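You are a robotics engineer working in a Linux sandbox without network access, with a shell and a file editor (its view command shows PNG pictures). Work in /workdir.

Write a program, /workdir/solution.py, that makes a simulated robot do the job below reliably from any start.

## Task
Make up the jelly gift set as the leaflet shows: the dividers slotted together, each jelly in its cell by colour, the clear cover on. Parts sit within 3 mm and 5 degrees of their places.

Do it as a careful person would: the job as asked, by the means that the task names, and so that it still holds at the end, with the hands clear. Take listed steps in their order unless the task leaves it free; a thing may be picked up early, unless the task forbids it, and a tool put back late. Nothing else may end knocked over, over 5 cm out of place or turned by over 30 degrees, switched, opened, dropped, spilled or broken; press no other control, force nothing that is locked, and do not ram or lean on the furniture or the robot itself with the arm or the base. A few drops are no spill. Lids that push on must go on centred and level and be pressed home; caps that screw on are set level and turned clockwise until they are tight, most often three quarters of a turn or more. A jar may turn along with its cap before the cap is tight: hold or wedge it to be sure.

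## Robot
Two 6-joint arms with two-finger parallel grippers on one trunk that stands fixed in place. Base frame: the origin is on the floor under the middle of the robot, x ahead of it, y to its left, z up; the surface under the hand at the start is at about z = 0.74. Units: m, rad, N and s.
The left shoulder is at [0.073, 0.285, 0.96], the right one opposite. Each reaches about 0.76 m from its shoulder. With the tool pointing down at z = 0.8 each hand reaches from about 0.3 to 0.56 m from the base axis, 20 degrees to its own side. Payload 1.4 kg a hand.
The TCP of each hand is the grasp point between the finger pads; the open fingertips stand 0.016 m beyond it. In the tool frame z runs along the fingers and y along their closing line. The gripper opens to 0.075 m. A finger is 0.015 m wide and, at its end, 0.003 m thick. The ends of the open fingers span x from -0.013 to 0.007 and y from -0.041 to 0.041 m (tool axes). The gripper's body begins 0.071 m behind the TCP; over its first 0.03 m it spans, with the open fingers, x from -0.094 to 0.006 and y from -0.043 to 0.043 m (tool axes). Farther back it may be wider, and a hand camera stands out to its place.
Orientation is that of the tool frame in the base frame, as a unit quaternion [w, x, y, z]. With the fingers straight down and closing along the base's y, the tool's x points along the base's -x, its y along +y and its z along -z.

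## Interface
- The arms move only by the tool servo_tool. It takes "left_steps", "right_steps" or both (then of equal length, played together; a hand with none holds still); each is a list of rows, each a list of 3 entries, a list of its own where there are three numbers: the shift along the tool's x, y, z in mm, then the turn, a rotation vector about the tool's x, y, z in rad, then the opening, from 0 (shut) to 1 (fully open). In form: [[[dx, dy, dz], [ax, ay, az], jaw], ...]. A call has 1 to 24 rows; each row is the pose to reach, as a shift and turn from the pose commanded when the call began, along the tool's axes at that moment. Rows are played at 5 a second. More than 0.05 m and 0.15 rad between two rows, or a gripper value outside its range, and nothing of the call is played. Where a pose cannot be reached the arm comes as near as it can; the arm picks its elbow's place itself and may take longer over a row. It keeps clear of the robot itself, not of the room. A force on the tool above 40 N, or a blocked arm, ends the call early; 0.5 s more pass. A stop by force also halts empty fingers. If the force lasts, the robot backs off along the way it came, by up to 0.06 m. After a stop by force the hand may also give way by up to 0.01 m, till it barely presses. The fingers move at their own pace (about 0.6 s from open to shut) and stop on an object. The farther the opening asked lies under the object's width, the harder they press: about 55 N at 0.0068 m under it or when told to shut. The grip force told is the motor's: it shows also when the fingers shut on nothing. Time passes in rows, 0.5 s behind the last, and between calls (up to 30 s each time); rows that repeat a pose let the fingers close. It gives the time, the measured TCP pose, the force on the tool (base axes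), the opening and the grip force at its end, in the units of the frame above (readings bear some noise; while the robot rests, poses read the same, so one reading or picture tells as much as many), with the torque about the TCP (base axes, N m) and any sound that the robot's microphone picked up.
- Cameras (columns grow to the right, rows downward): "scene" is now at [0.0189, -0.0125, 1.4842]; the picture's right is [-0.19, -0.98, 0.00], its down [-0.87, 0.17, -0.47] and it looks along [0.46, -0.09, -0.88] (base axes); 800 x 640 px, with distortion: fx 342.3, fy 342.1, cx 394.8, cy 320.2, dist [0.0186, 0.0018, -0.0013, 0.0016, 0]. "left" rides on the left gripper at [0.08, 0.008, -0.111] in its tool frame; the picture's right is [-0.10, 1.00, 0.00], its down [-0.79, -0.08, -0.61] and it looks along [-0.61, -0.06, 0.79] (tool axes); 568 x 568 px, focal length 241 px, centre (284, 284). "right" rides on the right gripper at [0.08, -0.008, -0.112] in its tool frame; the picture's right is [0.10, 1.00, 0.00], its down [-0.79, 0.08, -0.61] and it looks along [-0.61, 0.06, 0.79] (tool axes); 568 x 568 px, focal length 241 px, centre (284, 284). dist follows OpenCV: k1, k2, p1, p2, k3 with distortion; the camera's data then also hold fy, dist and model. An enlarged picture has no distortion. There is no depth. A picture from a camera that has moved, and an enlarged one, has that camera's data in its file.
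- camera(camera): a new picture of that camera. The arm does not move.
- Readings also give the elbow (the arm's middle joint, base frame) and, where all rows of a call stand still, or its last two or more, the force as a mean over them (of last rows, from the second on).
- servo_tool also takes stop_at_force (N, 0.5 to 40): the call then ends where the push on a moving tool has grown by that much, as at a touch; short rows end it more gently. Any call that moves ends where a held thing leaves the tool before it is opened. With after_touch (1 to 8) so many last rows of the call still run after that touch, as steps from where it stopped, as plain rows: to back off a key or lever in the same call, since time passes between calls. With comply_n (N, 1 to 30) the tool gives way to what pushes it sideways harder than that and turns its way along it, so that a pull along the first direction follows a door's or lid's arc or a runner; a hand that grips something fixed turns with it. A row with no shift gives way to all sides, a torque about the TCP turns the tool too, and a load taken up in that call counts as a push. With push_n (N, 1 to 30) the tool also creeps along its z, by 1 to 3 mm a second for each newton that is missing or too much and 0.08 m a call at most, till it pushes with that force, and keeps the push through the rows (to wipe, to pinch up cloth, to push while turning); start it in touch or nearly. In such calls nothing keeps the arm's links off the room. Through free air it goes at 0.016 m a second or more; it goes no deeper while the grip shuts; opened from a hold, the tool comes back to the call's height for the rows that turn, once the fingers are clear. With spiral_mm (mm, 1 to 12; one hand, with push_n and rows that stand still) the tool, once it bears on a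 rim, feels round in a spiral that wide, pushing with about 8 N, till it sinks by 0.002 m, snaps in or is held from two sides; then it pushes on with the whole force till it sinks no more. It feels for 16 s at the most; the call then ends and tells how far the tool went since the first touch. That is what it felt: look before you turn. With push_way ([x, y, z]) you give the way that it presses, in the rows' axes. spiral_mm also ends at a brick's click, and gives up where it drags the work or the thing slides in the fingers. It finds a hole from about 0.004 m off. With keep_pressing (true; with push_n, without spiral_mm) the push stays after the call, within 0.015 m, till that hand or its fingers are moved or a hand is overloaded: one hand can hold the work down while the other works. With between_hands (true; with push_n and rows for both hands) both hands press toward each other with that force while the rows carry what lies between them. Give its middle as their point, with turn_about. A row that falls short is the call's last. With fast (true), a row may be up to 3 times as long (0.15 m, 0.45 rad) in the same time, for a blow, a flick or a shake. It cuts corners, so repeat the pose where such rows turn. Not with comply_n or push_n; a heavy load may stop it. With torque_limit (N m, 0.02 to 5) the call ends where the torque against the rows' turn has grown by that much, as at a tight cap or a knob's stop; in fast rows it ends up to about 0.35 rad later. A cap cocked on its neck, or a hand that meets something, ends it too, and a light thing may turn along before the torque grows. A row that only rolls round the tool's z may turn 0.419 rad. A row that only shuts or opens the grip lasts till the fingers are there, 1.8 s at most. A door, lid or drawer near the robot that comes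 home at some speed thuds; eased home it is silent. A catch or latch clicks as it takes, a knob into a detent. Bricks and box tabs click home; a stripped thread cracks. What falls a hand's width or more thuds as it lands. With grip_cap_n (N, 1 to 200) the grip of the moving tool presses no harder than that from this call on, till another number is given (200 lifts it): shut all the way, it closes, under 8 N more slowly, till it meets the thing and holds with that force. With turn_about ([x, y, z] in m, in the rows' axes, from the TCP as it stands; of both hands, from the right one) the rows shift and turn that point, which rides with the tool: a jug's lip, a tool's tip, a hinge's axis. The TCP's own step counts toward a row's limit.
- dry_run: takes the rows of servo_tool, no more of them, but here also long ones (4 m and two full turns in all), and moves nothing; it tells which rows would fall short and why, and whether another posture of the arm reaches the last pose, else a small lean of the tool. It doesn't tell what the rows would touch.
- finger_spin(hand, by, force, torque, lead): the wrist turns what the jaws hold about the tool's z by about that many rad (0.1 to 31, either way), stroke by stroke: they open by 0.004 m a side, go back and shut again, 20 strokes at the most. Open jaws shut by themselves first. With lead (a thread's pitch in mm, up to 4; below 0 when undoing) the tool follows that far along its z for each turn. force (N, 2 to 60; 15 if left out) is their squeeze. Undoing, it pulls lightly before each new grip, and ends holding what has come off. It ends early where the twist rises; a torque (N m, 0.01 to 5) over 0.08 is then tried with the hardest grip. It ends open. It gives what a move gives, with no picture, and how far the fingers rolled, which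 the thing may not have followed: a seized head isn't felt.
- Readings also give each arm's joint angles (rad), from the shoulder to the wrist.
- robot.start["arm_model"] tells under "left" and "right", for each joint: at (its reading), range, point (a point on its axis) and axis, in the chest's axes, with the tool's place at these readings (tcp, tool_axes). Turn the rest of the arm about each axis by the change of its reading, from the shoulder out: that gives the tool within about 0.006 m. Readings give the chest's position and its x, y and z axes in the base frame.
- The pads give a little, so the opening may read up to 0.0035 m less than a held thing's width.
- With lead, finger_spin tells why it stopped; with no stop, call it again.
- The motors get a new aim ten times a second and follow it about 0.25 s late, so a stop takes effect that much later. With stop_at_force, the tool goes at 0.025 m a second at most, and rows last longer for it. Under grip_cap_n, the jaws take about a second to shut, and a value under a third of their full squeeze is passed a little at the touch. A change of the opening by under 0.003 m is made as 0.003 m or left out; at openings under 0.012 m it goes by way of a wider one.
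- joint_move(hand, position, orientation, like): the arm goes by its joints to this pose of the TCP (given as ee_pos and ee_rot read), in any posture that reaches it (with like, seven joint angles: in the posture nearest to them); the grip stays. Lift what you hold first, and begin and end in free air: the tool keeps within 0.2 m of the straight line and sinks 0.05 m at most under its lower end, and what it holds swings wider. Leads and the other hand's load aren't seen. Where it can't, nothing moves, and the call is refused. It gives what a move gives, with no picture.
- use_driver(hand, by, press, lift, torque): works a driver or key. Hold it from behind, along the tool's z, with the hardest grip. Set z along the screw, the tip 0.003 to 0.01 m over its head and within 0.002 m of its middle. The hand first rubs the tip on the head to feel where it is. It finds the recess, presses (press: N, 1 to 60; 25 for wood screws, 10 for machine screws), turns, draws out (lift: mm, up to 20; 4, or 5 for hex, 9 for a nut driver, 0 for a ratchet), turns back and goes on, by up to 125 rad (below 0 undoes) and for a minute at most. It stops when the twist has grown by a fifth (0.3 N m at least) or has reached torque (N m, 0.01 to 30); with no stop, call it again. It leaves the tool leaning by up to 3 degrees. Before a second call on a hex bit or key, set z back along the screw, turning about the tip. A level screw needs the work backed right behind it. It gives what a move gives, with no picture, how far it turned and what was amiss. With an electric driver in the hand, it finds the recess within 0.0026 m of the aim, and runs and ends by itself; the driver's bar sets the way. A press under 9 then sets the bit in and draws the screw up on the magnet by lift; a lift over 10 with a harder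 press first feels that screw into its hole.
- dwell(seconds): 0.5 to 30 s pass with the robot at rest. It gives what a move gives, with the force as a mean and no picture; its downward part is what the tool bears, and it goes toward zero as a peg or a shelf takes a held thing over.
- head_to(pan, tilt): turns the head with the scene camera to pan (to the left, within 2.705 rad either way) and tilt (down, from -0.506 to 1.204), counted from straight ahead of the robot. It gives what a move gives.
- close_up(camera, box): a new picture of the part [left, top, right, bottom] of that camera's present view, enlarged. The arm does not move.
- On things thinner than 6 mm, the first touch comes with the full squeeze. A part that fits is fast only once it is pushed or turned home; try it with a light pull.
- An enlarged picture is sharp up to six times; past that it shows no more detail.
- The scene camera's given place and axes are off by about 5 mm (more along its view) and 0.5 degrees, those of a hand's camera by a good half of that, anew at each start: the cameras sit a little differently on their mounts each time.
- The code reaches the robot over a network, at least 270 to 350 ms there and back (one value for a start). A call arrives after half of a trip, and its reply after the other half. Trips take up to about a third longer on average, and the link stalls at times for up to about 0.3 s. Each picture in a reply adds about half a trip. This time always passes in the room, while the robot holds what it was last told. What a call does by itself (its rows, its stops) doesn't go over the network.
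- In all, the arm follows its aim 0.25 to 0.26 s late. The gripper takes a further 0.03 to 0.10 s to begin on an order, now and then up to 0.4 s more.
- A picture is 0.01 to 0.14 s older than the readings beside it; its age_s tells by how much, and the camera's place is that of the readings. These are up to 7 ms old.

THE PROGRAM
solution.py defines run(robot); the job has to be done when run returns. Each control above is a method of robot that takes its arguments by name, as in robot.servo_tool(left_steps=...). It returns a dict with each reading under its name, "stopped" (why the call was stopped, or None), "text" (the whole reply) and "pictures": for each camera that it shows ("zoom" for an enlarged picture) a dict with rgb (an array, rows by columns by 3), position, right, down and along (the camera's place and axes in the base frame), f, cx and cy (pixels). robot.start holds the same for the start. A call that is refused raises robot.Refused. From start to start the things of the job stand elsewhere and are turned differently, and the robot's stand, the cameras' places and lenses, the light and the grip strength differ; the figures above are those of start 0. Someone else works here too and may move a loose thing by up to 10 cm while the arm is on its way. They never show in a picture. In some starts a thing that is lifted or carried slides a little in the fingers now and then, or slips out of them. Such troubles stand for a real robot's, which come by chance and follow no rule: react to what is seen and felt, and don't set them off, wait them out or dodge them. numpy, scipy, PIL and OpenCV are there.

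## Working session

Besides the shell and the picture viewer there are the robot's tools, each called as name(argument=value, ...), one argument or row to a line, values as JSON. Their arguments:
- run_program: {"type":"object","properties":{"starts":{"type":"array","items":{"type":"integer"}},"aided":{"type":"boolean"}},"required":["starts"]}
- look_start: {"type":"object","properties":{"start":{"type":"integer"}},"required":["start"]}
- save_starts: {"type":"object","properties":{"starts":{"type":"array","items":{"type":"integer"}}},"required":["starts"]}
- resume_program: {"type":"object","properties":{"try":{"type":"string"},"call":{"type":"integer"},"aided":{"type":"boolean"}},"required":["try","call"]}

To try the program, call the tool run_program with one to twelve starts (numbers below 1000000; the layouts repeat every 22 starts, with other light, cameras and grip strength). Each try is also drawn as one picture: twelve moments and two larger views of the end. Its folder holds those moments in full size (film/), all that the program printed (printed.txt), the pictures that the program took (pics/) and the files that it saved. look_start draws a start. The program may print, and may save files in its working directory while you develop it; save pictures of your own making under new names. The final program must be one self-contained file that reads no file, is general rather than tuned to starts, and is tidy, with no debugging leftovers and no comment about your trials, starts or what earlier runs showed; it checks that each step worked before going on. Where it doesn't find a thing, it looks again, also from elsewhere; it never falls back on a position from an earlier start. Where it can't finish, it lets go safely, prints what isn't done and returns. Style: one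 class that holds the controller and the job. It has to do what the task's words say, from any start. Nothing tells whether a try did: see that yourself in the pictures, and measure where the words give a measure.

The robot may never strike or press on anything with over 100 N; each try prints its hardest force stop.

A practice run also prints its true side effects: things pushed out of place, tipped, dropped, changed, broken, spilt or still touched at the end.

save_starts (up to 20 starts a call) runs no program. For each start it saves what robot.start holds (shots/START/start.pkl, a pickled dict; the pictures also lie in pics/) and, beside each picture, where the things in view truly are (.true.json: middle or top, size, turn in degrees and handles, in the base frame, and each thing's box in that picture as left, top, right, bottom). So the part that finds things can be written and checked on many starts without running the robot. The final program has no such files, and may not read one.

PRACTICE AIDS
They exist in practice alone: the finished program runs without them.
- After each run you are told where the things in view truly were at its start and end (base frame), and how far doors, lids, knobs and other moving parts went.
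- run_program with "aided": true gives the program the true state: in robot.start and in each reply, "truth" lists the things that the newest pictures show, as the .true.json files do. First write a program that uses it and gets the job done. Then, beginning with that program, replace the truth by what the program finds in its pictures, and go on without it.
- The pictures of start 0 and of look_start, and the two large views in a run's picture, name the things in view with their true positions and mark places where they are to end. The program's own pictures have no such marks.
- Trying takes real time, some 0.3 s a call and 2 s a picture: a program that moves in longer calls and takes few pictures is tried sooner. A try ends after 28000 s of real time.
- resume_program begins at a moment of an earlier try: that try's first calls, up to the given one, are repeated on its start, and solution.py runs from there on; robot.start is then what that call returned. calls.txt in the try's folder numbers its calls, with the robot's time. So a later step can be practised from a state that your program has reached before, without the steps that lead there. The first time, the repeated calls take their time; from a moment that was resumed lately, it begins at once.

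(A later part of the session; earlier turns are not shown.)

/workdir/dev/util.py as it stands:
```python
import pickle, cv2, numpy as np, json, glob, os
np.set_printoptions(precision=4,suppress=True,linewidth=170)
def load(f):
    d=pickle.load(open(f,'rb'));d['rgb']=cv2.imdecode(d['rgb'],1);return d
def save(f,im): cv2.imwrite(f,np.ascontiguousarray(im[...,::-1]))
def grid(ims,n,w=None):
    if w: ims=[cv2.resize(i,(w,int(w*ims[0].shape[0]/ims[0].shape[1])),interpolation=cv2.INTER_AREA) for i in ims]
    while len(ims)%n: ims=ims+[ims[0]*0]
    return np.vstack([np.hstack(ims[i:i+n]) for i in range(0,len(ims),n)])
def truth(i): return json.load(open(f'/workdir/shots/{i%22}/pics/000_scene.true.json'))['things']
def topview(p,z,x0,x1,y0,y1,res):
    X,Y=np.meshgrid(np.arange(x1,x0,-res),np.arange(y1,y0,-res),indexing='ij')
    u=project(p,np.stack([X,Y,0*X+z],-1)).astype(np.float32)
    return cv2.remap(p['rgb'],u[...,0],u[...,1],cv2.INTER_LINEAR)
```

```bash
cd /workdir && cat src/8_moving.py src/9_job.py; cat dev/hooks.py; cat dev/L; ls dev runs | tr '\n' ' '
```

```text
    # ------------------------------------------------------------ moving

    def true_pose(self, arm, command):
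        q = joints_for(arm.hand, command)
        return self.follow(self.arm_chain(arm, q), self.mean)[0] @ inverse(link_poses(arm.hand, q)[-1]) @ command

    def command_for(self, arm, T):
        """The pose to command so that the tool truly comes to T."""
        command = T
        for _ in range(4):
            command = command @ inverse(self.true_pose(arm, command)) @ T
        return command

    def play(self, arm, commands, **options):
        """Sends the tool through commanded poses. Gives the reason if it was stopped.

        Rows count from the last command. A stop resets it; the readings after that tell to what."""
        arm.parked = False
        for part in (commands[k:k + 24] for k in range(0, len(commands), 24)):
            steps = [step_between(arm.command, T) for T in part]
            rows = [[(1000 * step[:3]).tolist(), step[3:].tolist(), arm.jaw] for step in steps]
            reply = self.robot.servo_tool(**{arm.hand + "_steps": rows}, **options)
            self.note(reply)
            if reply["stopped"]:
                arm.command, arm.moves = arm.read, 1
                return reply["stopped"]
            arm.command = part[-1]
            if not options:
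                arm.moves = min(arm.moves + 1, 20)
                arm.command = arm.command @ nudge(step_between(arm.command, arm.read) / arm.moves)

    def move(self, arm, *poses, pace=0.015, **options):
        """Goes through true poses on straight lines, and lets the arm come to rest."""
        rows = path_through([arm.command] + [self.command_for(arm, T) for T in poses], pace)
        return self.play(arm, rows + rows[-1:] * 2, **options)

    def travel(self, arm, T):
        """Goes to a pose by the joints, high enough to clear all that stands on the table."""
        end = self.command_for(arm, T)
        first, last = joints_for(arm.hand, arm.command), joints_for(arm.hand, end)
        between = np.linspace(first, last, int(abs(last - first).max() / 0.07) + 2)[1:-1]
        path = [arm.command, *(link_poses(arm.hand, q)[-1] for q in between), end]
        points = gripper_points(round(arm.width if arm.held else OPEN * arm.jaw, 3))
        if arm.held:
            points = np.vstack([points, moved(arm.held.T, footprint(arm.held.shape))])
        heights = widened(height_map(self.ground, self.bodies(without=arm.held)), 12)
        rise = depth_in(heights, np.array([self.true_pose(arm, P) for P in path_through(path, 0.015)]), points).max() + 0.01
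        if rise > 0.002:
            path = [path[0], *(raised(P, rise) for P in (path[0], *path, end)), end]
        stop = self.play(arm, path_through(path + [end] * 2, 0.04))
        require(not stop, f"the {arm.hand} arm was stopped on its way: {stop}")

    def set_fingers(self, arm, width, squeeze=200):
        arm.jaw = min(1.0, float(width) / OPEN)
        self.play(arm, [arm.command], grip_cap_n=squeeze)

    def park(self, arm):
        if not arm.parked:
            self.travel(arm, (ASIDE if arm.held else WATCHING)[arm.hand])
            arm.parked = True

    def viewpoint(self, arm, spot, turn, tilt, height):
        """A pose in easy reach from which the hand's camera sees a spot."""
        out = spot[:2] - shoulder(arm.hand)[:2]
        heading = np.arctan2(out[1], out[0]) + turn
        near = spot[:2] - (0.02 + 0.15 * tilt) * np.array([np.cos(heading), np.sin(heading)])
        for back in np.arange(0, 0.4, 0.02):
            T = tool_pose((*(near - back * unit(out)), height), heading, tilt)
            if joint_margin(joints_for(arm.hand, T)) > 0.2:
                break
        return T

    def train(self, arm):
        """Learns an arm's errors by looking at the tray and at its own fingertips in several postures."""
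        arm.jaw, tips, matched = 1.0, self.new_thing("fingertips", arm, pose()), 0
        for turn, tilt, height in TRAINING:
            self.travel(arm, self.viewpoint(arm, self.where(self.tray)[:3, 3], SIDE[arm.hand] * turn, tilt, height))
            view = self.picture(arm.hand)
            if (self.observe(view, self.tray) or 0) >= SUPPORT:
                self.study([view])
                self.observe(self.picture(arm.hand, FINGERTIP_BOX), tips)
                matched += 1
        self.park(arm)
        arm.trained = matched >= 2
        require(arm.trained, f"the {arm.hand} hand's camera doesn't see the tray")

    # ------------------------------------------------------------ handling

    def look(self, arm, thing):
        """Looks with the hand's camera, and from the sides too if the hand holds something or misses the thing."""
        views = [self.picture(arm.hand)]
        if not arm.held:
            self.study(views)
        if arm.held or (thing.support or 0) < SUPPORT:
            self.study(self.side_views(self.where(arm.held or thing)[:3, 3]) + views * bool(arm.held))
        thing.found = bool(thing.support is None or thing.support >= SUPPORT or thing is arm.held)
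        require(thing.found, f"the {thing.kind} is not where it should be")

    def miss(self, arm, target):
        """How far the tool, or the corners of what it holds, are from a target: sideways and in height."""
        T, points = self.where(arm), np.zeros((1, 3))
        if arm.held:
            points = moved(inverse(T) @ self.where(arm.held), box(*zip(arm.held.shape.low, arm.held.shape.high)))
        misses = moved(T, points) - moved(target, points)
        return np.linalg.norm(misses[:, :2], axis=1).max(), abs(misses[:, 2]).max()

    def come_down(self, arm, target, tolerance, thing):
        """Lowers the tool onto a target that each look may shift. Gives the offset of the aim that met it.

        Small steps stick in the joints, so each try begins higher up."""
        trim = np.zeros(6)
        for attempt in range(6):
            aim = target() @ nudge(trim)
            top = raised(aim, max(self.where(arm)[2, 3] - aim[2, 3], 0.008))
            stop = self.move(arm, top, top, aim, pace=0.005, stop_at_force=TOUCH)
            require(not stop, f"the {arm.hand} hand was stopped: {stop}")
            self.look(arm, thing)
            sideways, upward = self.miss(arm, target())
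            if max(sideways, upward / 2.5) < tolerance * (1 + 0.25 * attempt):
                return trim
            trim = (trim - step_between(aim, self.where(arm))) / 2
        raise RuntimeError(f"the {arm.hand} hand doesn't get to its place")

    def take(self, way):
        arm, thing = way.arm, way.thing
        arm.jaw = float(way.width + GRASPS[thing.kind].opening) / OPEN
        self.travel(arm, raised(self.where(thing) @ way.grip, HOVER))
        self.loosen(thing, flat(0.002, 0.01))
        self.look(arm, thing)
        self.come_down(arm, lambda: self.where(thing) @ way.grip, 0.002, thing)
        self.set_fingers(arm, 0, squeeze=25 if thing.kind in JELLY_RGB else 200)
        view = self.picture(arm.hand)
        free = (1, 0, 1, 1, 1, 1) if thing.kind in JELLY_RGB else (1, 0, 1, 0, 1, 0)
        grip = way.grip @ nudge(step_between(self.where(thing) @ way.grip, self.where(arm)) * free)
        arm.held, arm.way = thing, way
        self.restate(thing, self.where(arm) @ inverse(grip), GRIPPED, arm)
        self.check_hold(arm)
        self.study([view])

    @staticmethod
    def holds(arm):
        return 0.4 * arm.way.width < arm.width < arm.way.width + 0.004

    def check_hold(self, arm):
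        require(self.holds(arm), f"the {arm.held.kind} is not in the fingers")

    def tool_for(self, way, height):
        """Where the tool has to be for the held thing to be so high over its goal."""
        return raised(self.where(way.base) @ way.goal, height) @ inverse(self.where(way.thing)) @ self.where(way.arm)

    def lower(self, way, trim, heights, gap):
        """Lowers the held thing to one height after the other, until all of it is within a gap of its goal."""
        for height in heights:
            if self.miss(way.arm, self.tool_for(way, 0))[1] > gap:
                self.move(way.arm, self.tool_for(way, height) @ nudge(trim), pace=0.004, stop_at_force=TOUCH)
                self.check_hold(way.arm)
                self.loosen(self.tray, flat(0.001, 0.005))
                self.look(way.arm, way.base or way.thing)
        return self.miss(way.arm, self.tool_for(way, 0))[1] < max(gap, 0.004)

    def insert(self, way):
        """Lines the held thing up over its goal and lowers it. Tells if it went in."""
        slotted = way.base and way.thing.kind not in JELLY_RGB
        height, tolerance = (0.034, 0.001) if slotted else (0.0, 0.0012)
        trim = self.come_down(way.arm, lambda: self.tool_for(way, height), tolerance, way.base or way.thing)
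        return self.lower(way, trim, (0.02, 0.016), 0.0255) and self.lower(way, trim, (-0.001, -0.005), 0.002)

    def put(self, way):
        arm, thing = way.arm, way.thing
        hover = 0.046 if thing.kind in DIVIDERS else 0.055
        for _ in range(4):
            self.move(arm, raised(self.where(arm), max(TABLE + FLOOR + hover - self.where(thing)[2, 3], 0)))
            self.check_hold(arm)
            self.travel(arm, self.tool_for(way, hover))
            self.check_hold(arm)
            self.loosen(self.tray, flat(0.001, 0.005))
            self.look(arm, way.base or thing)
            if self.insert(way):
                return self.release(way)
        raise RuntimeError(f"the {thing.kind} doesn't go in")

    def drag(self, way):
        self.move(way.arm, self.tool_for(way, 0), pace=0.008, stop_at_force=TOUCH)
        self.release(way)

    def release(self, way):
        arm, thing = way.arm, way.thing
        T = self.where(thing)
        self.set_fingers(arm, way.width + GRASPS[thing.kind].release)
        arm.held = None
        if way.base:
            self.restate(thing, self.where(way.base) @ way.goal, STOOD if thing.kind in JELLY_RGB else SLOTTED, way.base)
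            for other in self.things:
                if other.parent is self.tray and other.kind in JELLY_RGB:
                    self.loosen(other, flat(0.0005, 0.001))
            self.loosen(self.tray, flat(0.001, 0.005))
        else:
            self.restate(thing, upright(*T[:2, 3], TABLE, yaw_of(T)), flat(0.003, 0.03))
        self.move(arm, raised(self.where(arm), HOVER), pace=0.008)
        self.look(arm, thing)

    # ------------------------------------------------------------ the job

    def carry_out(self, way):
        for other in self.arms.values():
            if other is not way.arm:
                self.park(other)
        if not way.arm.held:
            self.take(way)
        self.drag(way) if way.thing is self.tray else self.put(way)

    def withdraw(self, arm):
        """Lifts a hand clear after a trouble. It keeps what it holds, unless that is the tray."""
        thing = arm.held
        if thing and (thing is self.tray or not self.holds(arm)):
            T = self.where(thing)
            self.set_fingers(arm, arm.width + 0.012)
            arm.held, thing.found = None, thing is self.tray
            self.restate(thing, T, flat(0.003, 0.03))
        if not arm.parked:
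            self.move(arm, raised(self.where(arm), HOVER), pace=0.008)

    def work(self):
        troubles, sure = 0, False
        for _ in range(60):
            try:
                if not sure:
                    for arm in self.arms.values():
                        self.withdraw(arm)
                    self.survey()
                for arm in self.arms.values():
                    if not arm.trained:
                        self.train(arm)
                steps = self.open_places()
                if not steps or steps[-1][0].kind != "cover" or troubles > 5:
                    break
                way = self.plan(steps)
                require(np.isfinite(way.cost), f"no way to place the {steps[0][0].kind}")
                self.carry_out(way)
                sure = len(self.open_places()) > 1
            except (RuntimeError, self.robot.Refused) as trouble:
                print(trouble)
                troubles, sure = troubles + 1, False


def run(robot):
    GiftSet(robot).work()


# ================= DEV HOOKS (never part of the final program) =================
import pickle as _pickle, time as _time, traceback as _tb, builtins as _bi, sys as _sys
_LOG = []; _REC = []; _N = [0, 0.0]
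def _log(*a): _LOG.append('%3d %4.0fs ' % tuple(_N) + ' '.join(str(x) for x in a))
def print(*a): _log('PRINT', *a); _bi.print('[%d]' % _N[0], *a)
def _r(v, k=1e3, n=1): return '(' + ' '.join('%.*f' % (n, x * k) for x in np.ravel(v)) + ')'
def _d(s): return _r(s[:3]) + _r(s[3:], 57.3)
class _Robot:
    def __init__(s, robot):
        s.r = robot; s.start = robot.start; s.Refused = getattr(robot, 'Refused', KeyError); s.truth = None
        _REC.append(('start', {}, s.strip(robot.start)))
    def strip(s, r):
        r = dict(r); r['pictures'] = {c: {k: v for k, v in p.items() if k != 'rgb'} for c, p in r.get('pictures', {}).items()}; return r
    def __getattr__(s, name):
        def call(**kw):
            r = getattr(s.r, name)(**kw); _N[0] += 1; _N[1] = r.get('time', _N[1]); _REC.append((name, kw, s.strip(r))); s.truth = r.get('truth')
            if name == 'servo_tool':
                h = 'left' if 'left_steps' in kw else 'right'; rows = kw[h + '_steps']
                extra = [l for l in r['text'].split('\n') if not l.startswith(('time', 'left', 'right', 'chest', 'head'))]
                _log('   servo', h[0], len(rows), _r(rows[-1][0], 1), 'F' + _r(r[h + '_contact_force'], 1, 0), 'w%.1f' % (r[h + '_width'] * 1e3), *extra, r['stopped'] or '')
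            return r
        return call
def _wrap(name, after=None, before=None):
    if not hasattr(GiftSet, name): return
    f = getattr(GiftSet, name)
    def g(self, *a, **k):
        if before: before(self, *a, **k)
        r = f(self, *a, **k)
        if after: after(self, r, *a, **k)
        return r
    setattr(GiftSet, name, g)
def _short(t): return t.kind[:2] + t.kind[5:7] * (' ' in t.kind)
_SH = {}
def _study(self, r, views):
    _log('   see', ''.join(v.arm.hand[0] if v.arm else 's' for v in views), ' '.join('%s%s%s' % (_short(t), '*' * (t is self.load) + "'" * (t.parent is self.tray), '/'.join('-' if x is None else '%d' % (x * 100) for x in _SH[id(t)]) if t is self.load or t is self.tray else '%d' % (t.support * 100)) for t in self.things if t.support is not None and (t is self.load or t is self.tray or (_W[0] and t is _W[0].thing) or t.support < .45 and t.kind not in DIVIDERS and t.parent is not None)))
_wrap('study', before=lambda s, views: _SH.update({id(s.tray): []}))
def _any(s, r, thing, views, *a, **k): _SH[id(thing)] = r
_wrap('observe_any', _any)
def _fit(self, t):
    ps = [p for s in self.steps for p in s if p.kind == t.kind]
    if not ps: return ''
    p = min(ps, key=lambda p: self.misfit(t, p)); T = inverse(self.where(self.tray) @ p.T) @ self.where(t)
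    return '%s %.2f%s' % (_short(t), self.misfit(t, p), _r(moved(T, t.shape.middle) - t.shape.middle) + '%.1f' % np.degrees(lean_of(T)))
def _way(self, way):
    _W[0] = way
    T = self.where(way.thing) @ way.grip
    _log('WAY', way.thing.kind, way.arm.hand, 'cost %.1f tilt %.0f' % (way.cost, np.degrees(np.arccos(-T[2, 2]))), 'from', _r(T[:3, 3], 1e3, 0), 'to', _r((self.where(way.base) @ way.goal)[:3, 3], 1e3, 0), '' if way.base else 'TABLE')
_wrap('study', _study); _wrap('carry_out', before=_way)
_wrap('survey', lambda s, r, *a, **k: _log('SURVEY missing', [t.kind for t in s.roster if not t.found]))
_W = [None]
def _true(s, t):
    tr = s.robot.truth or []; c = moved(s.where(t), t.shape.middle); c0 = moved(s.where(s.tray), s.tray.shape.middle)
    a = [x for x in tr if x['name'].startswith(t.kind)]; b = [x for x in tr if 'tray' in x['name']]
    if not a or not b: return ''
    a = min(a, key=lambda x: np.linalg.norm(x['centre'] - c))
    return 'est-true ' + _r(s.where(s.tray)[:3, :3].T @ ((c - c0) - (np.array(a['centre']) - b[0]['centre']))) + ' tilt %.1f/%d' % (np.degrees(lean_of(s.where(t))), a['tilt'])
def _miss(s, r, arm, target):
    w = _W[0]; _log('  miss', _r(r), *(['h%.1f' % ((s.where(w.thing)[2, 3] - .746) * 1e3), 'inhand', _d(step_between(pose(), inverse(s.where(arm)) @ s.where(w.thing) @ w.grip)), _true(s, w.thing)] if arm.held else []))
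_wrap('miss', _miss)
_wrap('release', lambda s, r, way, *a, **k: _log('  FIT', _fit(s, way.thing), _true(s, way.thing)))
_obs = GiftSet.observe
def _observe(self, view, thing, *a, **k):
    r = _obs(self, view, thing, *a, **k)
    if thing.kind == 'fingertips': _log('   tips', r and round(r, 2))
    if thing is self.tray and id(thing) in _SH: _SH[id(thing)].append(r)
    return r
GiftSet.observe = _observe
def run(robot):
    job = GiftSet(_Robot(robot)); t = _time.process_time(); run.job = job
    try: job.work()
    except Exception: print(_tb.format_exc()[-900:])
    finally:
        try:
            fits = [_fit(job, t) for t in job.things if t.kind in GRASPS and t is not job.tray]; _log('END', *fits)
            _bi.print('calls %d, %.0f s, cpu %.0f s; found %d; misfits' % (*_N, _time.process_time() - t, len(job.things)), ' '.join(f.split('(')[0].replace(' ', '') for f in fits))
        finally:
            open('log.txt', 'w').write('\n'.join(_LOG) + '\n'); _pickle.dump(_REC, open('rec.pkl', 'wb'))
#!/bin/bash
# L run from to [grep]
r=$1; [[ $r == *_* ]] || r=015_start$r
awk -v a=$2 -v b=$3 '$1>=a && $1<=b' /workdir/runs/$r/log.txt | sed 's/^ *//; s/  */ /g; s/stopped in row \([0-9]*\) ([a-z ]*): \(.\{25\}\).*/STOP\1 \2/; s/inhand/ih/; s/est-true/et/' | cut -d' ' -f1,3- | grep -E "${4:-.}" | cut -c1-${W:-130}
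dev: L a1.py a2.py a3.py a4.py a5.py a6.py b1.py base.py build.sh covers.pkl d1.py d2.py d3.py e1.py e2.py e3.py e4.py e5.py e6.py f1.py f2.py fake.py g1.py g2.py g3.py hooks.py k0.py lib.py m1.py m2.py m3.py m4.py m5.py m6.py m7.py off.py off_old.py p1.py pics.py r1.py r2.py r3.py r4.py r5.py r6.py r7.py r8.py r9.py replay.py s1.py s2.py src_014 sub.py t1.py traycams.pkl trayviews.pkl util.py v1.py v2.py v3.py v4.py v5.py v6.py w1.py w2.py worlds.pkl x1.py  runs: 003_start9 004_start9 005_start0 005_start9 006_start0 007_start0 007_start1 007_start10 007_start2 007_start3 007_start4 007_start5 007_start6 007_start7 007_start8 007_start9 008_start11 008_start12 008_start13 008_start14 008_start15 008_start16 008_start17 008_start18 008_start19 008_start20 008_start21 009_start0 010_start0 011_start0 012_start0 012_start13 013_start0 013_start3 014_start0 014_start13 014_start3 015_start23 015_start24 015_start26 015_start27 015_start28 015_start29 015_start30 015_start31 015_start32 015_start33 015_start34 015_start35 016_start23 016_start26 016_start28 016_start29 016_start30 016_start33 016_start35 
```

```bash
cd /workdir; dev/L 016_start28 200 330
```

```text
201 see srl tr67/57/82 sh*95/87/77
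201 miss (1.3 0.7) h33.3 ih (0.4 -0.1 -3.3)(-0.1 0.7 -0.1) et (0.0 -0.1 0.3) tilt 0.0/0
201 miss (1.3 33.3) h33.3 ih (0.4 -0.1 -3.3)(-0.1 0.7 -0.1) et (0.0 -0.1 0.3) tilt 0.0/0
202 servo l 6 (6.3 -0.8 12.5) F(0 -0 0) w2.2 
205 see srl tr64/55/77 sh*88/91/41
205 miss (0.7 19.9) h19.9 ih (0.4 -0.1 -3.3)(-0.1 0.7 -0.1) et (-0.4 0.7 -0.1) tilt 0.1/0
205 miss (0.7 19.9) h19.9 ih (0.4 -0.1 -3.3)(-0.1 0.7 -0.1) et (-0.4 0.7 -0.1) tilt 0.1/0
205 miss (0.7 19.9) h19.9 ih (0.4 -0.1 -3.3)(-0.1 0.7 -0.1) et (-0.4 0.7 -0.1) tilt 0.1/0
206 servo l 8 (8.5 -1.3 19.3) F(3 -2 4) w2.2 
209 see srl tr65/56/75 sh*52/96/89
209 miss (0.4 0.3) h-0.2 ih (0.4 -0.1 -3.3)(-0.1 0.7 -0.1) et (0.1 0.7 -0.2) tilt 0.0/0
209 miss (0.4 0.3) h-0.2 ih (0.4 -0.1 -3.3)(-0.1 0.7 -0.1) et (0.1 0.7 -0.2) tilt 0.0/0
210 servo l 1 (0.0 0.0 0.0) F(2 -1 0) w14.2 
211 servo l 7 (-15.0 2.2 -32.7) F(1 -1 -2) w14.2 
212 see l tr80 sh'55
212 FIT sh 0.16(0.1 0.1 -0.4)0.8 et (-0.1 0.5 -0.4) tilt 0.8/0
212 WAY pink right cost 2.3 tilt 45 from (507 -311 786) to (630 10 746) 
213 servo l 21 (212.1 -234.1 -441.2) F(0 2 2) w14.2 
214 servo r 24 (-78.1 58.1 315.3) F(1 0 1) w55.7 
215 servo r 6 (13.0 67.1 8.5) F(0 -1 1) w55.7 
216 see r pi99
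217 servo r 13 (29.1 -1.9 27.2) F(-0 -0 1) w55.7 
218 see r pi63
218 miss (1.2 2.5)
219 servo r 1 (0.0 0.0 0.0) F(-1 -1 0) w43.4 
220 see r pi*48
221 servo r 7 (-47.6 -0.4 -42.5) F(1 -0 -1) w20.2 STOP5 the held thing left the t
222 servo r 20 (61.5 333.6 -82.6) F(-4 -1 1) w0.0 
222 PRINT the pink is not in the fingers
223 servo r 1 (0.0 0.0 0.0) F(-1 -1 -1) w12.0 
224 servo r 7 (-27.3 -1.2 -26.2) F(-5 -3 -1) w12.0 
225 servo r 24 (231.8 -339.3 -444.5) F(3 -3 1) w12.0 
226 servo r 7 (70.5 46.8 -64.4) F(1 -3 1) w12.0 
228 SURVEY missing []
228 WAY pink right cost 2.3 tilt 45 from (502 -314 786) to (630 10 746) 
229 servo r 24 (-74.6 58.2 312.1) F(-3 -0 1) w55.9 
230 servo r 6 (12.7 65.4 8.1) F(-1 0 -0) w55.9 
231 see r pi99
232 servo r 13 (29.3 -1.1 27.2) F(-0 -0 -1) w55.9 
233 see r pi50
233 miss (1.2 0.6)
234 servo r 1 (0.0 0.0 0.0) F(-1 0 -0) w43.4 
235 see r pi*49
236 servo r 7 (-44.9 1.9 -41.6) F(1 1 -1) w43.4 
237 servo r 20 (64.8 337.1 -71.8) F(-5 -3 -0) w43.4 
240 see slr tr95/59/85 pi*-/-/21
241 servo r 16 (41.4 2.0 37.0) F(1 0 0) w43.4 
244 see slr tr95/43/88 pi*-/-/19
244 miss (1.0 1.7) h1.4 ih (0.4 0.0 0.0)(0.1 -0.2 0.3) et (-0.2 -0.4 0.5) tilt 0.4/0
244 miss (1.0 1.7) h1.4 ih (0.4 0.0 0.0)(0.1 -0.2 0.3) et (-0.2 -0.4 0.5) tilt 0.4/0
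244 miss (1.0 1.7) h1.4 ih (0.4 0.0 0.0)(0.1 -0.2 0.3) et (-0.2 -0.4 0.5) tilt 0.4/0
244 miss (1.0 1.7) h1.4 ih (0.4 0.0 0.0)(0.1 -0.2 0.3) et (-0.2 -0.4 0.5) tilt 0.4/0
244 miss (1.0 1.7) h1.4 ih (0.4 0.0 0.0)(0.1 -0.2 0.3) et (-0.2 -0.4 0.5) tilt 0.4/0
244 miss (1.0 1.7) h1.4 ih (0.4 0.0 0.0)(0.1 -0.2 0.3) et (-0.2 -0.4 0.5) tilt 0.4/0
244 miss (1.0 1.7) h1.4 ih (0.4 0.0 0.0)(0.1 -0.2 0.3) et (-0.2 -0.4 0.5) tilt 0.4/0
245 servo r 1 (0.0 0.0 0.0) F(-3 -2 -0) w51.6 
246 servo r 8 (-31.0 -0.7 -28.7) F(0 -0 -2) w51.6 
247 see r tr81 pi'99
247 FIT pi 0.55(-0.7 -1.5 0.1)0.2 et (-0.1 0.0 0.1) tilt 0.2/0
247 WAY green right cost 1.9 tilt 35 from (318 -495 786) to (576 19 746) 
248 servo r 24 (358.3 -321.8 -362.1) F(2 -3 -1) w56.4 
249 servo r 2 (0.1 -0.1 0.0) F(0 1 0) w56.4 
250 see r tr47 gr96
251 servo r 13 (24.4 2.0 32.1) F(-1 0 0) w56.4 
252 see r tr58 gr86
252 miss (1.4 0.2)
253 servo r 1 (0.0 0.0 0.0) F(0 -1 2) w43.4 
254 see r tr60 gr*81
255 servo r 7 (-34.9 -2.1 -49.4) F(0 0 -2) w43.4 
256 servo r 24 (-420.3 317.9 258.9) F(-4 -2 -1) w43.4 
257 servo r 1 (0.0 -0.1 0.0) F(-4 -2 -1) w43.4 
260 see slr tr93/54/86 gr*-/-/80
261 servo r 16 (33.5 0.6 44.0) F(-2 -1 0) w43.4 
264 see slr tr73/42/86 gr*-/-/75
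264 miss (1.4 1.5) h1.3 ih (0.3 -0.1 -0.4)(0.2 -0.2 -0.1) et (0.0 0.7 0.4) tilt 0.3/1
265 servo r 7 (0.2 -0.2 0.4) F(2 1 -0) w43.4 
268 see slr tr75/43/82 gr*-/-/79
268 miss (1.4 0.5) h0.2 ih (0.3 -0.1 -0.4)(0.2 -0.2 -0.0) et (0.8 -0.0 0.3) tilt 0.4/1
268 miss (1.4 0.5) h0.2 ih (0.3 -0.1 -0.4)(0.2 -0.2 -0.0) et (0.8 -0.0 0.3) tilt 0.4/1
268 miss (1.4 0.5) h0.2 ih (0.3 -0.1 -0.4)(0.2 -0.2 -0.0) et (0.8 -0.0 0.3) tilt 0.4/1
268 miss (1.4 0.5) h0.2 ih (0.3 -0.1 -0.4)(0.2 -0.2 -0.0) et (0.8 -0.0 0.3) tilt 0.4/1
268 miss (1.4 0.5) h0.2 ih (0.3 -0.1 -0.4)(0.2 -0.2 -0.0) et (0.8 -0.0 0.3) tilt 0.4/1
268 miss (1.4 0.5) h0.2 ih (0.3 -0.1 -0.4)(0.2 -0.2 -0.0) et (0.8 -0.0 0.3) tilt 0.4/1
268 miss (1.4 0.5) h0.2 ih (0.3 -0.1 -0.4)(0.2 -0.2 -0.0) et (0.8 -0.0 0.3) tilt 0.4/1
269 servo r 1 (0.0 0.0 0.0) F(4 2 -1) w51.6 
270 servo r 7 (-23.9 0.1 -31.6) F(2 2 -1) w51.6 
271 see r tr81 gr'97
271 FIT gr 0.29(-0.8 -0.2 0.2)0.2 et (0.1 -0.3 0.1) tilt 0.2/0
271 WAY purple left cost 1.5 tilt 25 from (328 -190 787) to (523 30 746) 
272 servo r 24 (276.2 -300.1 -439.1) F(3 -2 2) w51.6 
273 servo r 7 (66.3 38.5 -70.9) F(1 -1 1) w51.6 
274 servo l 24 (-99.1 -503.1 348.4) F(-2 3 0) w56.4 
275 servo l 5 (-1.6 -56.3 25.9) F(0 1 0) w56.4 
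276 see l tr61 pu96
277 servo l 12 (17.4 -2.2 35.2) F(0 0 1) w56.4 
278 see l tr59 pu94
278 miss (1.7 4.4)
279 servo l 1 (0.0 0.0 0.0) F(1 -1 3) w43.4 
280 see l tr58 pu*95
281 servo l 6 (-23.7 3.0 -50.1) F(0 1 -1) w43.4 
282 servo l 10 (112.4 275.6 -34.9) F(2 -1 -1) w43.4 
285 see srl tr57/57/68 pu*65/56/50
286 servo l 15 (23.0 -5.7 48.8) F(0 1 7) w43.4 
289 see srl tr52/52/64 pu*-/58/45
289 miss (1.1 0.5) h-0.4 ih (-3.1 -0.2 -4.3)(-0.2 -0.2 0.0) et (0.3 0.6 -0.2) tilt 0.6/0
289 miss (1.1 0.5) h-0.4 ih (-3.1 -0.2 -4.3)(-0.2 -0.2 0.0) et (0.3 0.6 -0.2) tilt 0.6/0
289 miss (1.1 0.5) h-0.4 ih (-3.1 -0.2 -4.3)(-0.2 -0.2 0.0) et (0.3 0.6 -0.2) tilt 0.6/0
289 miss (1.1 0.5) h-0.4 ih (-3.1 -0.2 -4.3)(-0.2 -0.2 0.0) et (0.3 0.6 -0.2) tilt 0.6/0
289 miss (1.1 0.5) h-0.4 ih (-3.1 -0.2 -4.3)(-0.2 -0.2 0.0) et (0.3 0.6 -0.2) tilt 0.6/0
289 miss (1.1 0.5) h-0.4 ih (-3.1 -0.2 -4.3)(-0.2 -0.2 0.0) et (0.3 0.6 -0.2) tilt 0.6/0
289 miss (1.1 0.5) h-0.4 ih (-3.1 -0.2 -4.3)(-0.2 -0.2 0.0) et (0.3 0.6 -0.2) tilt 0.6/0
290 servo l 1 (0.0 0.0 0.0) F(2 -1 8) w47.5 
291 servo l 7 (-17.5 2.2 -34.3) F(0 -0 -6) w47.8 
292 see l tr21 pu'7 gr'14 pi'0
294 see sr tr18/7 pu'31 gr'1 pi'4
294 PRINT the purple is not where it should be
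295 servo l 6 (-1.9 0.8 -28.2) F(-3 2 -4) w47.8 
296 servo l 18 (230.4 206.0 -370.1) F(-0 0 -0) w50.4 heard: thud 
298 SURVEY missing ['tray', 'purple', 'green', 'pink']
298 WAY purple left cost 5.9 tilt 40 from (417 -220 786) to (419 327 746) 
299 servo l 24 (-187.5 -392.2 383.9) F(2 -1 1) w56.4 
300 servo l 9 (2.2 -144.9 62.9) F(-4 6 0) w56.4 
301 see l pu0
303 see sr pu0
303 PRINT the purple is not where it should be
304 servo l 7 (-25.3 1.7 -28.3) F(-2 0 -0) w56.4 
305 servo l 24 (186.2 369.9 -410.8) F(4 0 2) w56.4 
306 servo l 8 (107.9 -0.9 -117.8) F(1 1 1) w56.4 
308 SURVEY missing ['tray', 'purple', 'green', 'pink']
308 WAY purple left cost 2.7 tilt 30 from (385 -166 787) to (419 327 746) 
309 servo l 24 (-105.5 -491.1 377.2) F(2 -2 1) w56.4 
310 servo l 3 (0.3 -18.9 8.6) F(-1 -0 0) w56.4 
311 see l pu96
312 servo l 12 (20.6 -3.7 33.9) F(1 -0 1) w56.4 
313 see l pu92
313 miss (0.8 2.0)
314 servo l 1 (0.0 0.0 0.0) F(2 -2 3) w43.7 
315 see l pu*95
316 servo l 6 (-31.4 4.6 -49.5) F(-0 -2 -2) w43.7 
317 servo l 21 (351.3 310.5 -190.8) F(2 -1 -1) w43.7 
320 see srl pu*89/84/53
320 PRINT the tray is not where it should be
321 servo l 7 (-19.4 1.3 -30.5) F(-1 0 -1) w43.7 
322 servo l 10 (114.6 144.6 -55.5) F(-2 -1 -0) w43.7 
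324 SURVEY missing ['tray', 'pink']
324 WAY purple left cost 1.1 tilt 14 from (299 471 878) to (443 454 746) 
325 servo l 3 (0.5 1.0 3.1) F(0 -0 -1) w43.7 
326 servo l 14 (-104.1 -93.5 46.1) F(-2 0 1) w43.7 
329 see srl pu*68/25/48
329 PRINT the tray is not where it should be
330 servo l 7 (-18.9 3.0 -32.7) F(-0 0 -1) w43.7 
```

```bash
cd /workdir && dev/L 016_start29 195 250; ls runs/016_start29 runs/016_start29/film; cat dev/pics.py dev/off.py dev/replay.py
```

```text
195 see r tr79 sh'61
195 FIT sh 0.16(0.1 0.1 0.5)0.5 et (-0.3 -0.2 0.5) tilt 0.6/0
195 WAY orange left cost 2.2 tilt 45 from (291 -285 786) to (583 33 746) 
196 servo r 24 (-9.6 -425.2 -276.9) F(1 -1 1) w14.1 
197 servo r 5 (16.0 8.8 -40.7) F(-0 0 -1) w14.1 
198 servo l 24 (-78.8 -467.6 372.4) F(-5 6 -0) w55.7 
199 servo l 11 (20.3 -179.0 73.1) F(-2 4 -0) w55.7 
200 see l or95
201 servo l 13 (27.3 1.2 28.3) F(-2 2 0) w55.7 
202 see l or43
204 see sr tr-/51 or94
204 miss (0.6 1.5)
205 servo l 1 (0.0 0.0 0.0) F(2 -3 0) w43.8 
206 see l or*36
207 servo l 7 (-44.4 -1.8 -44.9) F(2 -3 -1) w43.8 
208 servo l 14 (112.4 394.7 -126.7) F(3 -0 -1) w43.8 
211 see srl tr89/83/76 or*-/40/78
212 servo l 17 (40.2 2.2 44.4) F(1 -1 4) w43.8 STOP17 the force on the tool cha
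212 PRINT the left hand was stopped: STOP17 the force on the tool cha
213 servo l 7 (-31.8 -1.3 -24.1) F(-1 -1 -2) w43.8 
214 servo l 24 (260.9 142.7 -420.1) F(-1 -1 0) w43.8 
215 servo l 2 (0.8 0.2 -1.2) F(1 2 -0) w43.8 
217 SURVEY missing []
217 WAY orange left cost 1.9 tilt 2 from (302 472 879) to (584 33 746) 
218 servo l 3 (-0.8 0.1 3.0) F(0 0 -1) w43.8 
219 servo l 24 (42.4 -514.3 27.6) F(-0 0 -0) w43.8 
220 servo l 2 (-0.3 -0.2 0.4) F(0 -1 -0) w43.8 
223 see srl tr87/82/78 or*-/-/76
224 servo l 16 (45.0 3.6 32.8) F(-0 -1 5) w43.8 STOP16 the force on the tool cha
224 PRINT the left hand was stopped: STOP16 the force on the tool cha
225 servo l 7 (-31.8 -1.3 -24.1) F(0 -1 -2) w43.8 
226 servo l 24 (243.5 205.4 -404.0) F(-0 -0 -0) w43.8 
227 servo l 2 (0.0 0.4 -1.0) F(1 -0 -1) w43.8 
229 SURVEY missing []
229 WAY orange left cost 1.9 tilt 2 from (301 470 880) to (584 33 746) 
230 servo l 3 (0.0 -0.5 2.3) F(-0 1 -0) w43.8 
231 servo l 24 (42.0 -513.9 28.8) F(-2 1 0) w43.8 
232 servo l 2 (-0.3 -0.2 0.0) F(-2 0 0) w43.8 
235 see srl tr89/80/77 or*-/-/80
236 servo l 15 (44.4 2.3 32.6) F(-3 1 22) w43.8 
239 see srl tr55/67/5 or*-/-/78
239 miss (3.5 7.4) h6.8 ih (-1.0 -0.0 -2.8)(0.1 9.7 -0.2) et (-3.8 -4.5 -1.1) tilt 0.8/9
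240 servo l 8 (2.2 -1.2 2.6) F(-5 1 28) w43.8 
243 see srl tr46/67/8 or*78/-/16
243 miss (4.1 6.4) h5.8 ih (-1.0 -0.0 -2.8)(0.1 9.7 -0.2) et (-4.2 -4.5 -1.1) tilt 1.0/9
244 servo l 8 (2.0 -1.3 2.4) F(-5 3 34) w43.8 
247 see srl tr54/67/4 or*-/40/77
247 miss (4.1 5.1) h4.4 ih (-1.1 -0.0 -2.7)(0.1 9.8 -0.2) et (-4.1 -4.8 -3.5) tilt 1.1/9
248 servo l 9 (1.4 -1.3 2.1) F(-10 4 35) w43.8 
runs/016_start29:
calls.txt
film
film.png
log.txt
pics
printed.txt
rec.pkl
solution.py

runs/016_start29/film:
00_0s.png
01_34s.png
02_60s.png
03_86s.png
04_113s.png
05_148s.png
06_195s.png
07_245s.png
08_305s.png
09_378s.png
10_473s.png
11_569s.png
# pics.py run:call ... : pictures of these calls side by side (env Z = size)
import sys,os;exec(open('/workdir/dev/util.py').read())
def files(d):
    R=pickle.load(open(d+'/rec.pkl','rb'));F=iter([f for f in sorted(glob.glob(d+'/pics/*.png')) if not os.path.basename(f).startswith('000')])
    F=iter(sorted(F,key=lambda f:int(os.path.basename(f).split('_')[0])))
    return {k:next(F) for k,(n,kw,r) in enumerate(R) if k and r['pictures']}
if __name__=='__main__':
    ims=[];Z=int(os.environ.get('Z',480))
    for a in sys.argv[1:]:
        run,k=a.split(':');M=files('runs/'+(run if '_' in run else os.environ.get('R','015')+'_start'+run));k=min(M,key=lambda j:abs(j-int(k)-.1))
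        im=cv2.imread(M[k])[...,::-1];o=np.zeros((Z,Z,3),'uint8');s=min(Z/im.shape[1],Z/im.shape[0]);im=cv2.resize(im,None,fx=s,fy=s,interpolation=cv2.INTER_AREA)[:Z,:Z];o[:im.shape[0],:im.shape[1]]=im
        cv2.putText(o,run[-2:]+':%d'%k,(5,20),0,.7,(255,255,0),2);ims.append(o)
    save('v/a.png',grid(ims,min(int(os.environ.get('C',3)),len(ims))))
# offline helpers on top of src/*
import pickle,json,glob,os,sys,time
_src=''.join(open(f).read() for f in sorted(glob.glob('/workdir/src/[1-9]*.py')))
open('/tmp/all.py','w').write(_src);exec(compile(_src,'/tmp/all.py','exec'))
exec(open('/workdir/dev/util.py').read())
from scipy.spatial.transform import Rotation as Rot
def qpose(r,h):
    q=r[h+'_ee_rot'];return pose(r[h+'_ee_pos'],Rot.from_quat([*q[1:],q[0]]).as_matrix())
def V(f):
    p=load(f);v=view_of(p);v.cam=p['cam'];v.last=p['last'];v.name=f;return v
def draw(v,es,im=None):
    im=v.rgb.astype('uint8').copy() if im is None else im
    for e,m in es:
        for a,f in zip(e.spots,m.found):
            x,y=np.round(a).astype(int)
            if 0<x<im.shape[1]-1 and 0<y<im.shape[0]-1: im[y:y+2,x:x+2]=(0,255,0) if f else (255,0,255)
    return im
_align=align;LAST=[None]
def align(v,e,*a):
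    m=_align(v,e,*a);LAST[0]=(e,m);return m
def tT(t,z=TABLE): return upright(*t['centre'][:2],z,np.radians(t['yaw']))
def true_things(i):
    tr=truth(i);W=[('tray',tT(tr[0]))]
    for k in range(1,6): W.append(('long' if k<3 else 'short',tT(tr[k],.748)))
    for n,ks in(('long',[1,2]),('short',[3,4,5])): W.append((n+' rack',upright(*np.mean([tr[k]['centre'][:2] for k in ks],0),TABLE,np.radians(tr[ks[0]]['yaw']))))
    for k,t in enumerate(tr[6:]):
        if 'jelly' in t['name']: W.append((t['name'].split()[0],tT(t)))
    return W
def feed(job,f):
    v=V(f);job.note(v.last);return job.attach(v,v.cam)
_SN={}
def snap(run,k=None):
    if run not in _SN: _SN[run]=pickle.load(open('/tmp/snap_'+run+'.pkl','rb'))
    if k is None: return sorted(_SN[run])
    D,v,f,tr=pickle.loads(_SN[run][k]);job=GiftSet.__new__(GiftSet);job.__dict__=D
    for t in job.roster: t.shape=SHAPES[t.kind]
    W=[]
    for u in v if f is None else [v]:
        w=view_of(dict(rgb=cv2.imread(f or u.file)[...,::-1],right=u.stated[:3,0],down=u.stated[:3,1],along=u.stated[:3,2],position=u.stated[:3,3],f=u.f,cx=u.centre[0],cy=u.centre[1]))
        w.arm,w.chain=u.arm,u.chain;W.append(w)
    job.views=W;return job,W[-1],tr
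def render(job,v,step=2):
    C=job.eye(v);u,w=np.meshgrid(np.arange(0,v.size[0],step),np.arange(0,v.size[1],step))
    P=moved(C,np.stack([(u-v.centre[0])/v.f,(w-v.centre[1])/v.f,0*u+1],-1).reshape(-1,3));B=job.screens(v,Record(kind=''))
    H=widened(height_map(BARE_TABLE,[(t.shape,job.where(t)) for t in job.things if t.kind!='cover' and not job.holder(t)]),1)
    return np.concatenate([appearance(C[:3,3],P[i:i+8000],B,H) for i in range(0,len(P),8000)]).reshape(*u.shape,3)
# deterministic replay of a run with its own solution.py; pickles a snapshot of the job before each picture's study
import sys,pickle,glob,os,cv2,copy,numpy as np
d=os.path.abspath(sys.argv[1]);R=pickle.load(open(d+'/rec.pkl','rb'))
files=[f for f in sorted(glob.glob(d+'/pics/*.png'),key=lambda f:int(os.path.basename(f).split('_')[0])) if not os.path.basename(f).startswith('000')]
class Replay:
    Refused=KeyError
    def __init__(s):
        s.k=0;s.f=0;s.start=R[0][2]
        for c,p in s.start['pictures'].items(): p['rgb']=cv2.imread(f'{d}/pics/000_{c}.png')[...,::-1]
    def __getattr__(s,name):
        def call(**kw):
            s.k+=1;n,kw0,r=R[s.k];assert n==name,(s.k,n,name);r=copy.deepcopy(r)
            for c,p in r['pictures'].items():
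                assert files[s.f].endswith(c+'.png');p['rgb']=cv2.imread(files[s.f])[...,::-1];s.file=files[s.f];s.f+=1
            s.last=r;return r
        return call
exec(compile(open(d+'/solution.py').read(),'solution.py','exec'))
rob=Replay();SN={}
_st=GiftSet.study
_pic=GiftSet.picture
def pic(self,*a,**k):
    v=_pic(self,*a,**k);v.file=rob.file;return v
GiftSet.picture=pic
def st(self,views):
    _st(self,views)
    robot,lenses,ground=self.robot,self.lenses,self.ground;self.robot=self.lenses=self.ground=None
    vs=[copy.copy(v) for v in views]
    for v in vs: v.rgb=v.channels=None
    shapes=[t.shape for t in self.roster]
    for t in self.roster: t.shape=None
    SN[rob.k]=pickle.dumps((self.__dict__,vs,None,rob.last.get('truth')))
    for t,s in zip(self.roster,shapes): t.shape=s
    self.robot,self.lenses,self.ground=robot,lenses,ground
GiftSet.study=st
os.chdir('/tmp');run(rob);pickle.dump(SN,open('/tmp/snap_'+os.path.basename(d)+'.pkl','wb'))
```

```bash
cd /workdir && rm -f v/a.png; R=016 Z=420 python3 dev/pics.py 28:287 28:288 28:289 28:292 28:293 28:294; (python3 dev/replay.py runs/016_start28 >/dev/null 2>&1 &) ; (python3 dev/replay.py runs/016_start29 > /dev/null 2>&1 &)
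```

```text
(no output)
```

View /workdir/v/a.png

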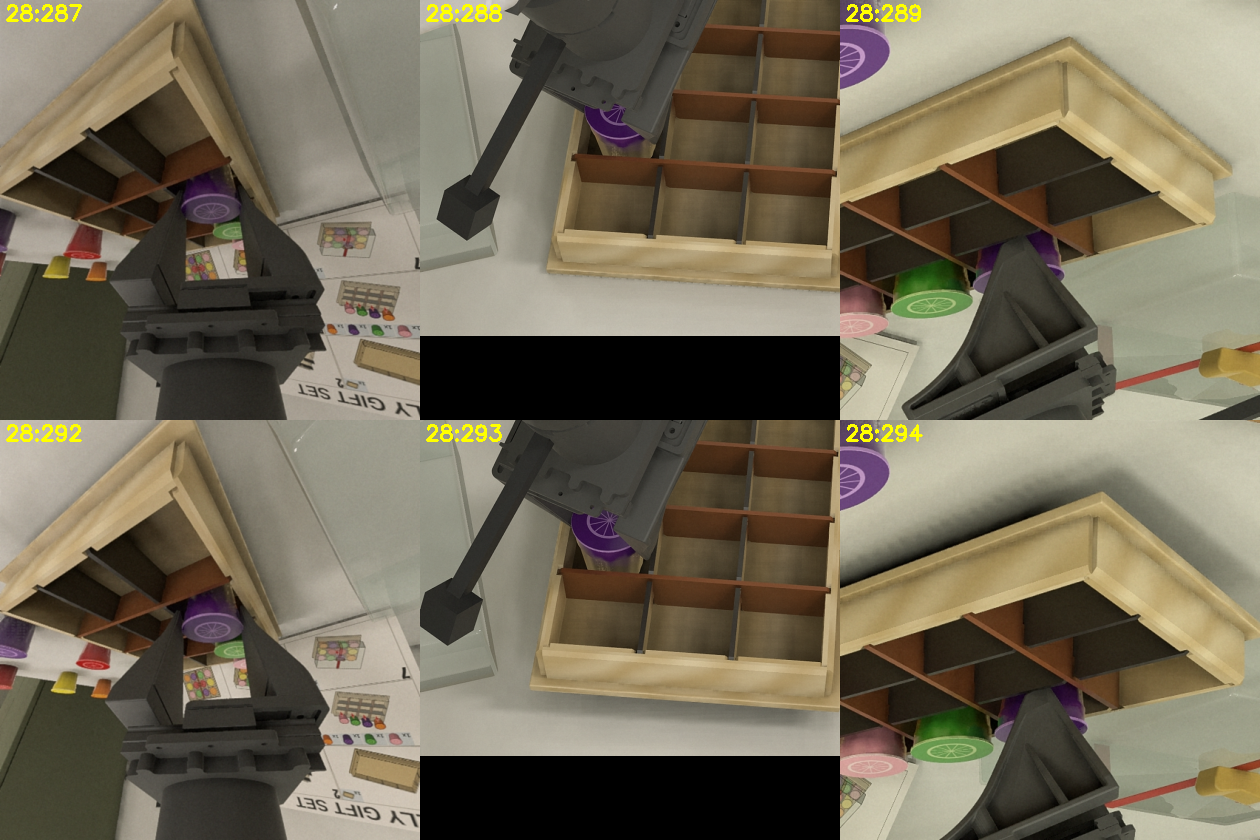

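```bash
cd /workdir && cat dev/v5.py; rm -f v/a.png; R=016 Z=420 python3 dev/pics.py 29:202 29:206 29:209 29:210 29:211 29:237; ls /tmp/snap_016*
```

```text
# v5.py box kinds run:call ... : raw crop above, crop with matches below
exec(open('/workdir/dev/off.py').read())
ims=[];x0,y0,x1,y1=map(int,sys.argv[1].split(','));kinds=sys.argv[2].split(',');S=int(os.environ.get('S',400))/(x1-x0)
for a in sys.argv[3:]:
    run,k=a.split(':');run=run if '_' in run else '015_start'+run;job,v,tr=snap(run,int(k));out=[]
    raw=cv2.resize(v.rgb[y0:y1,x0:x1].astype('uint8'),None,fx=S,fy=S,interpolation=cv2.INTER_CUBIC);im=raw.copy()
    for t in job.things:
        if t.kind not in kinds: continue
        m,c=job.mean,job.covariance.copy();s=job.observe(v,t);job.mean,job.covariance=m,c
        if s is None: continue
        out.append('%s%d'%(t.kind[:2],s*100));e,mt=LAST[0]
        for p,f in zip(e.spots,mt.found): cv2.circle(im,tuple(((p-(x0,y0)+.5)*S).astype(int).tolist()),1,(0,255,0) if f else (255,0,255),-1)
    cv2.putText(raw,a,(3,14),0,.5,(255,255,255),1);print(a,*out);ims.append(np.vstack([raw,im]))
save('v/a.png',np.hstack(ims))ls: cannot access '/tmp/snap_016*': No such file or directory
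```

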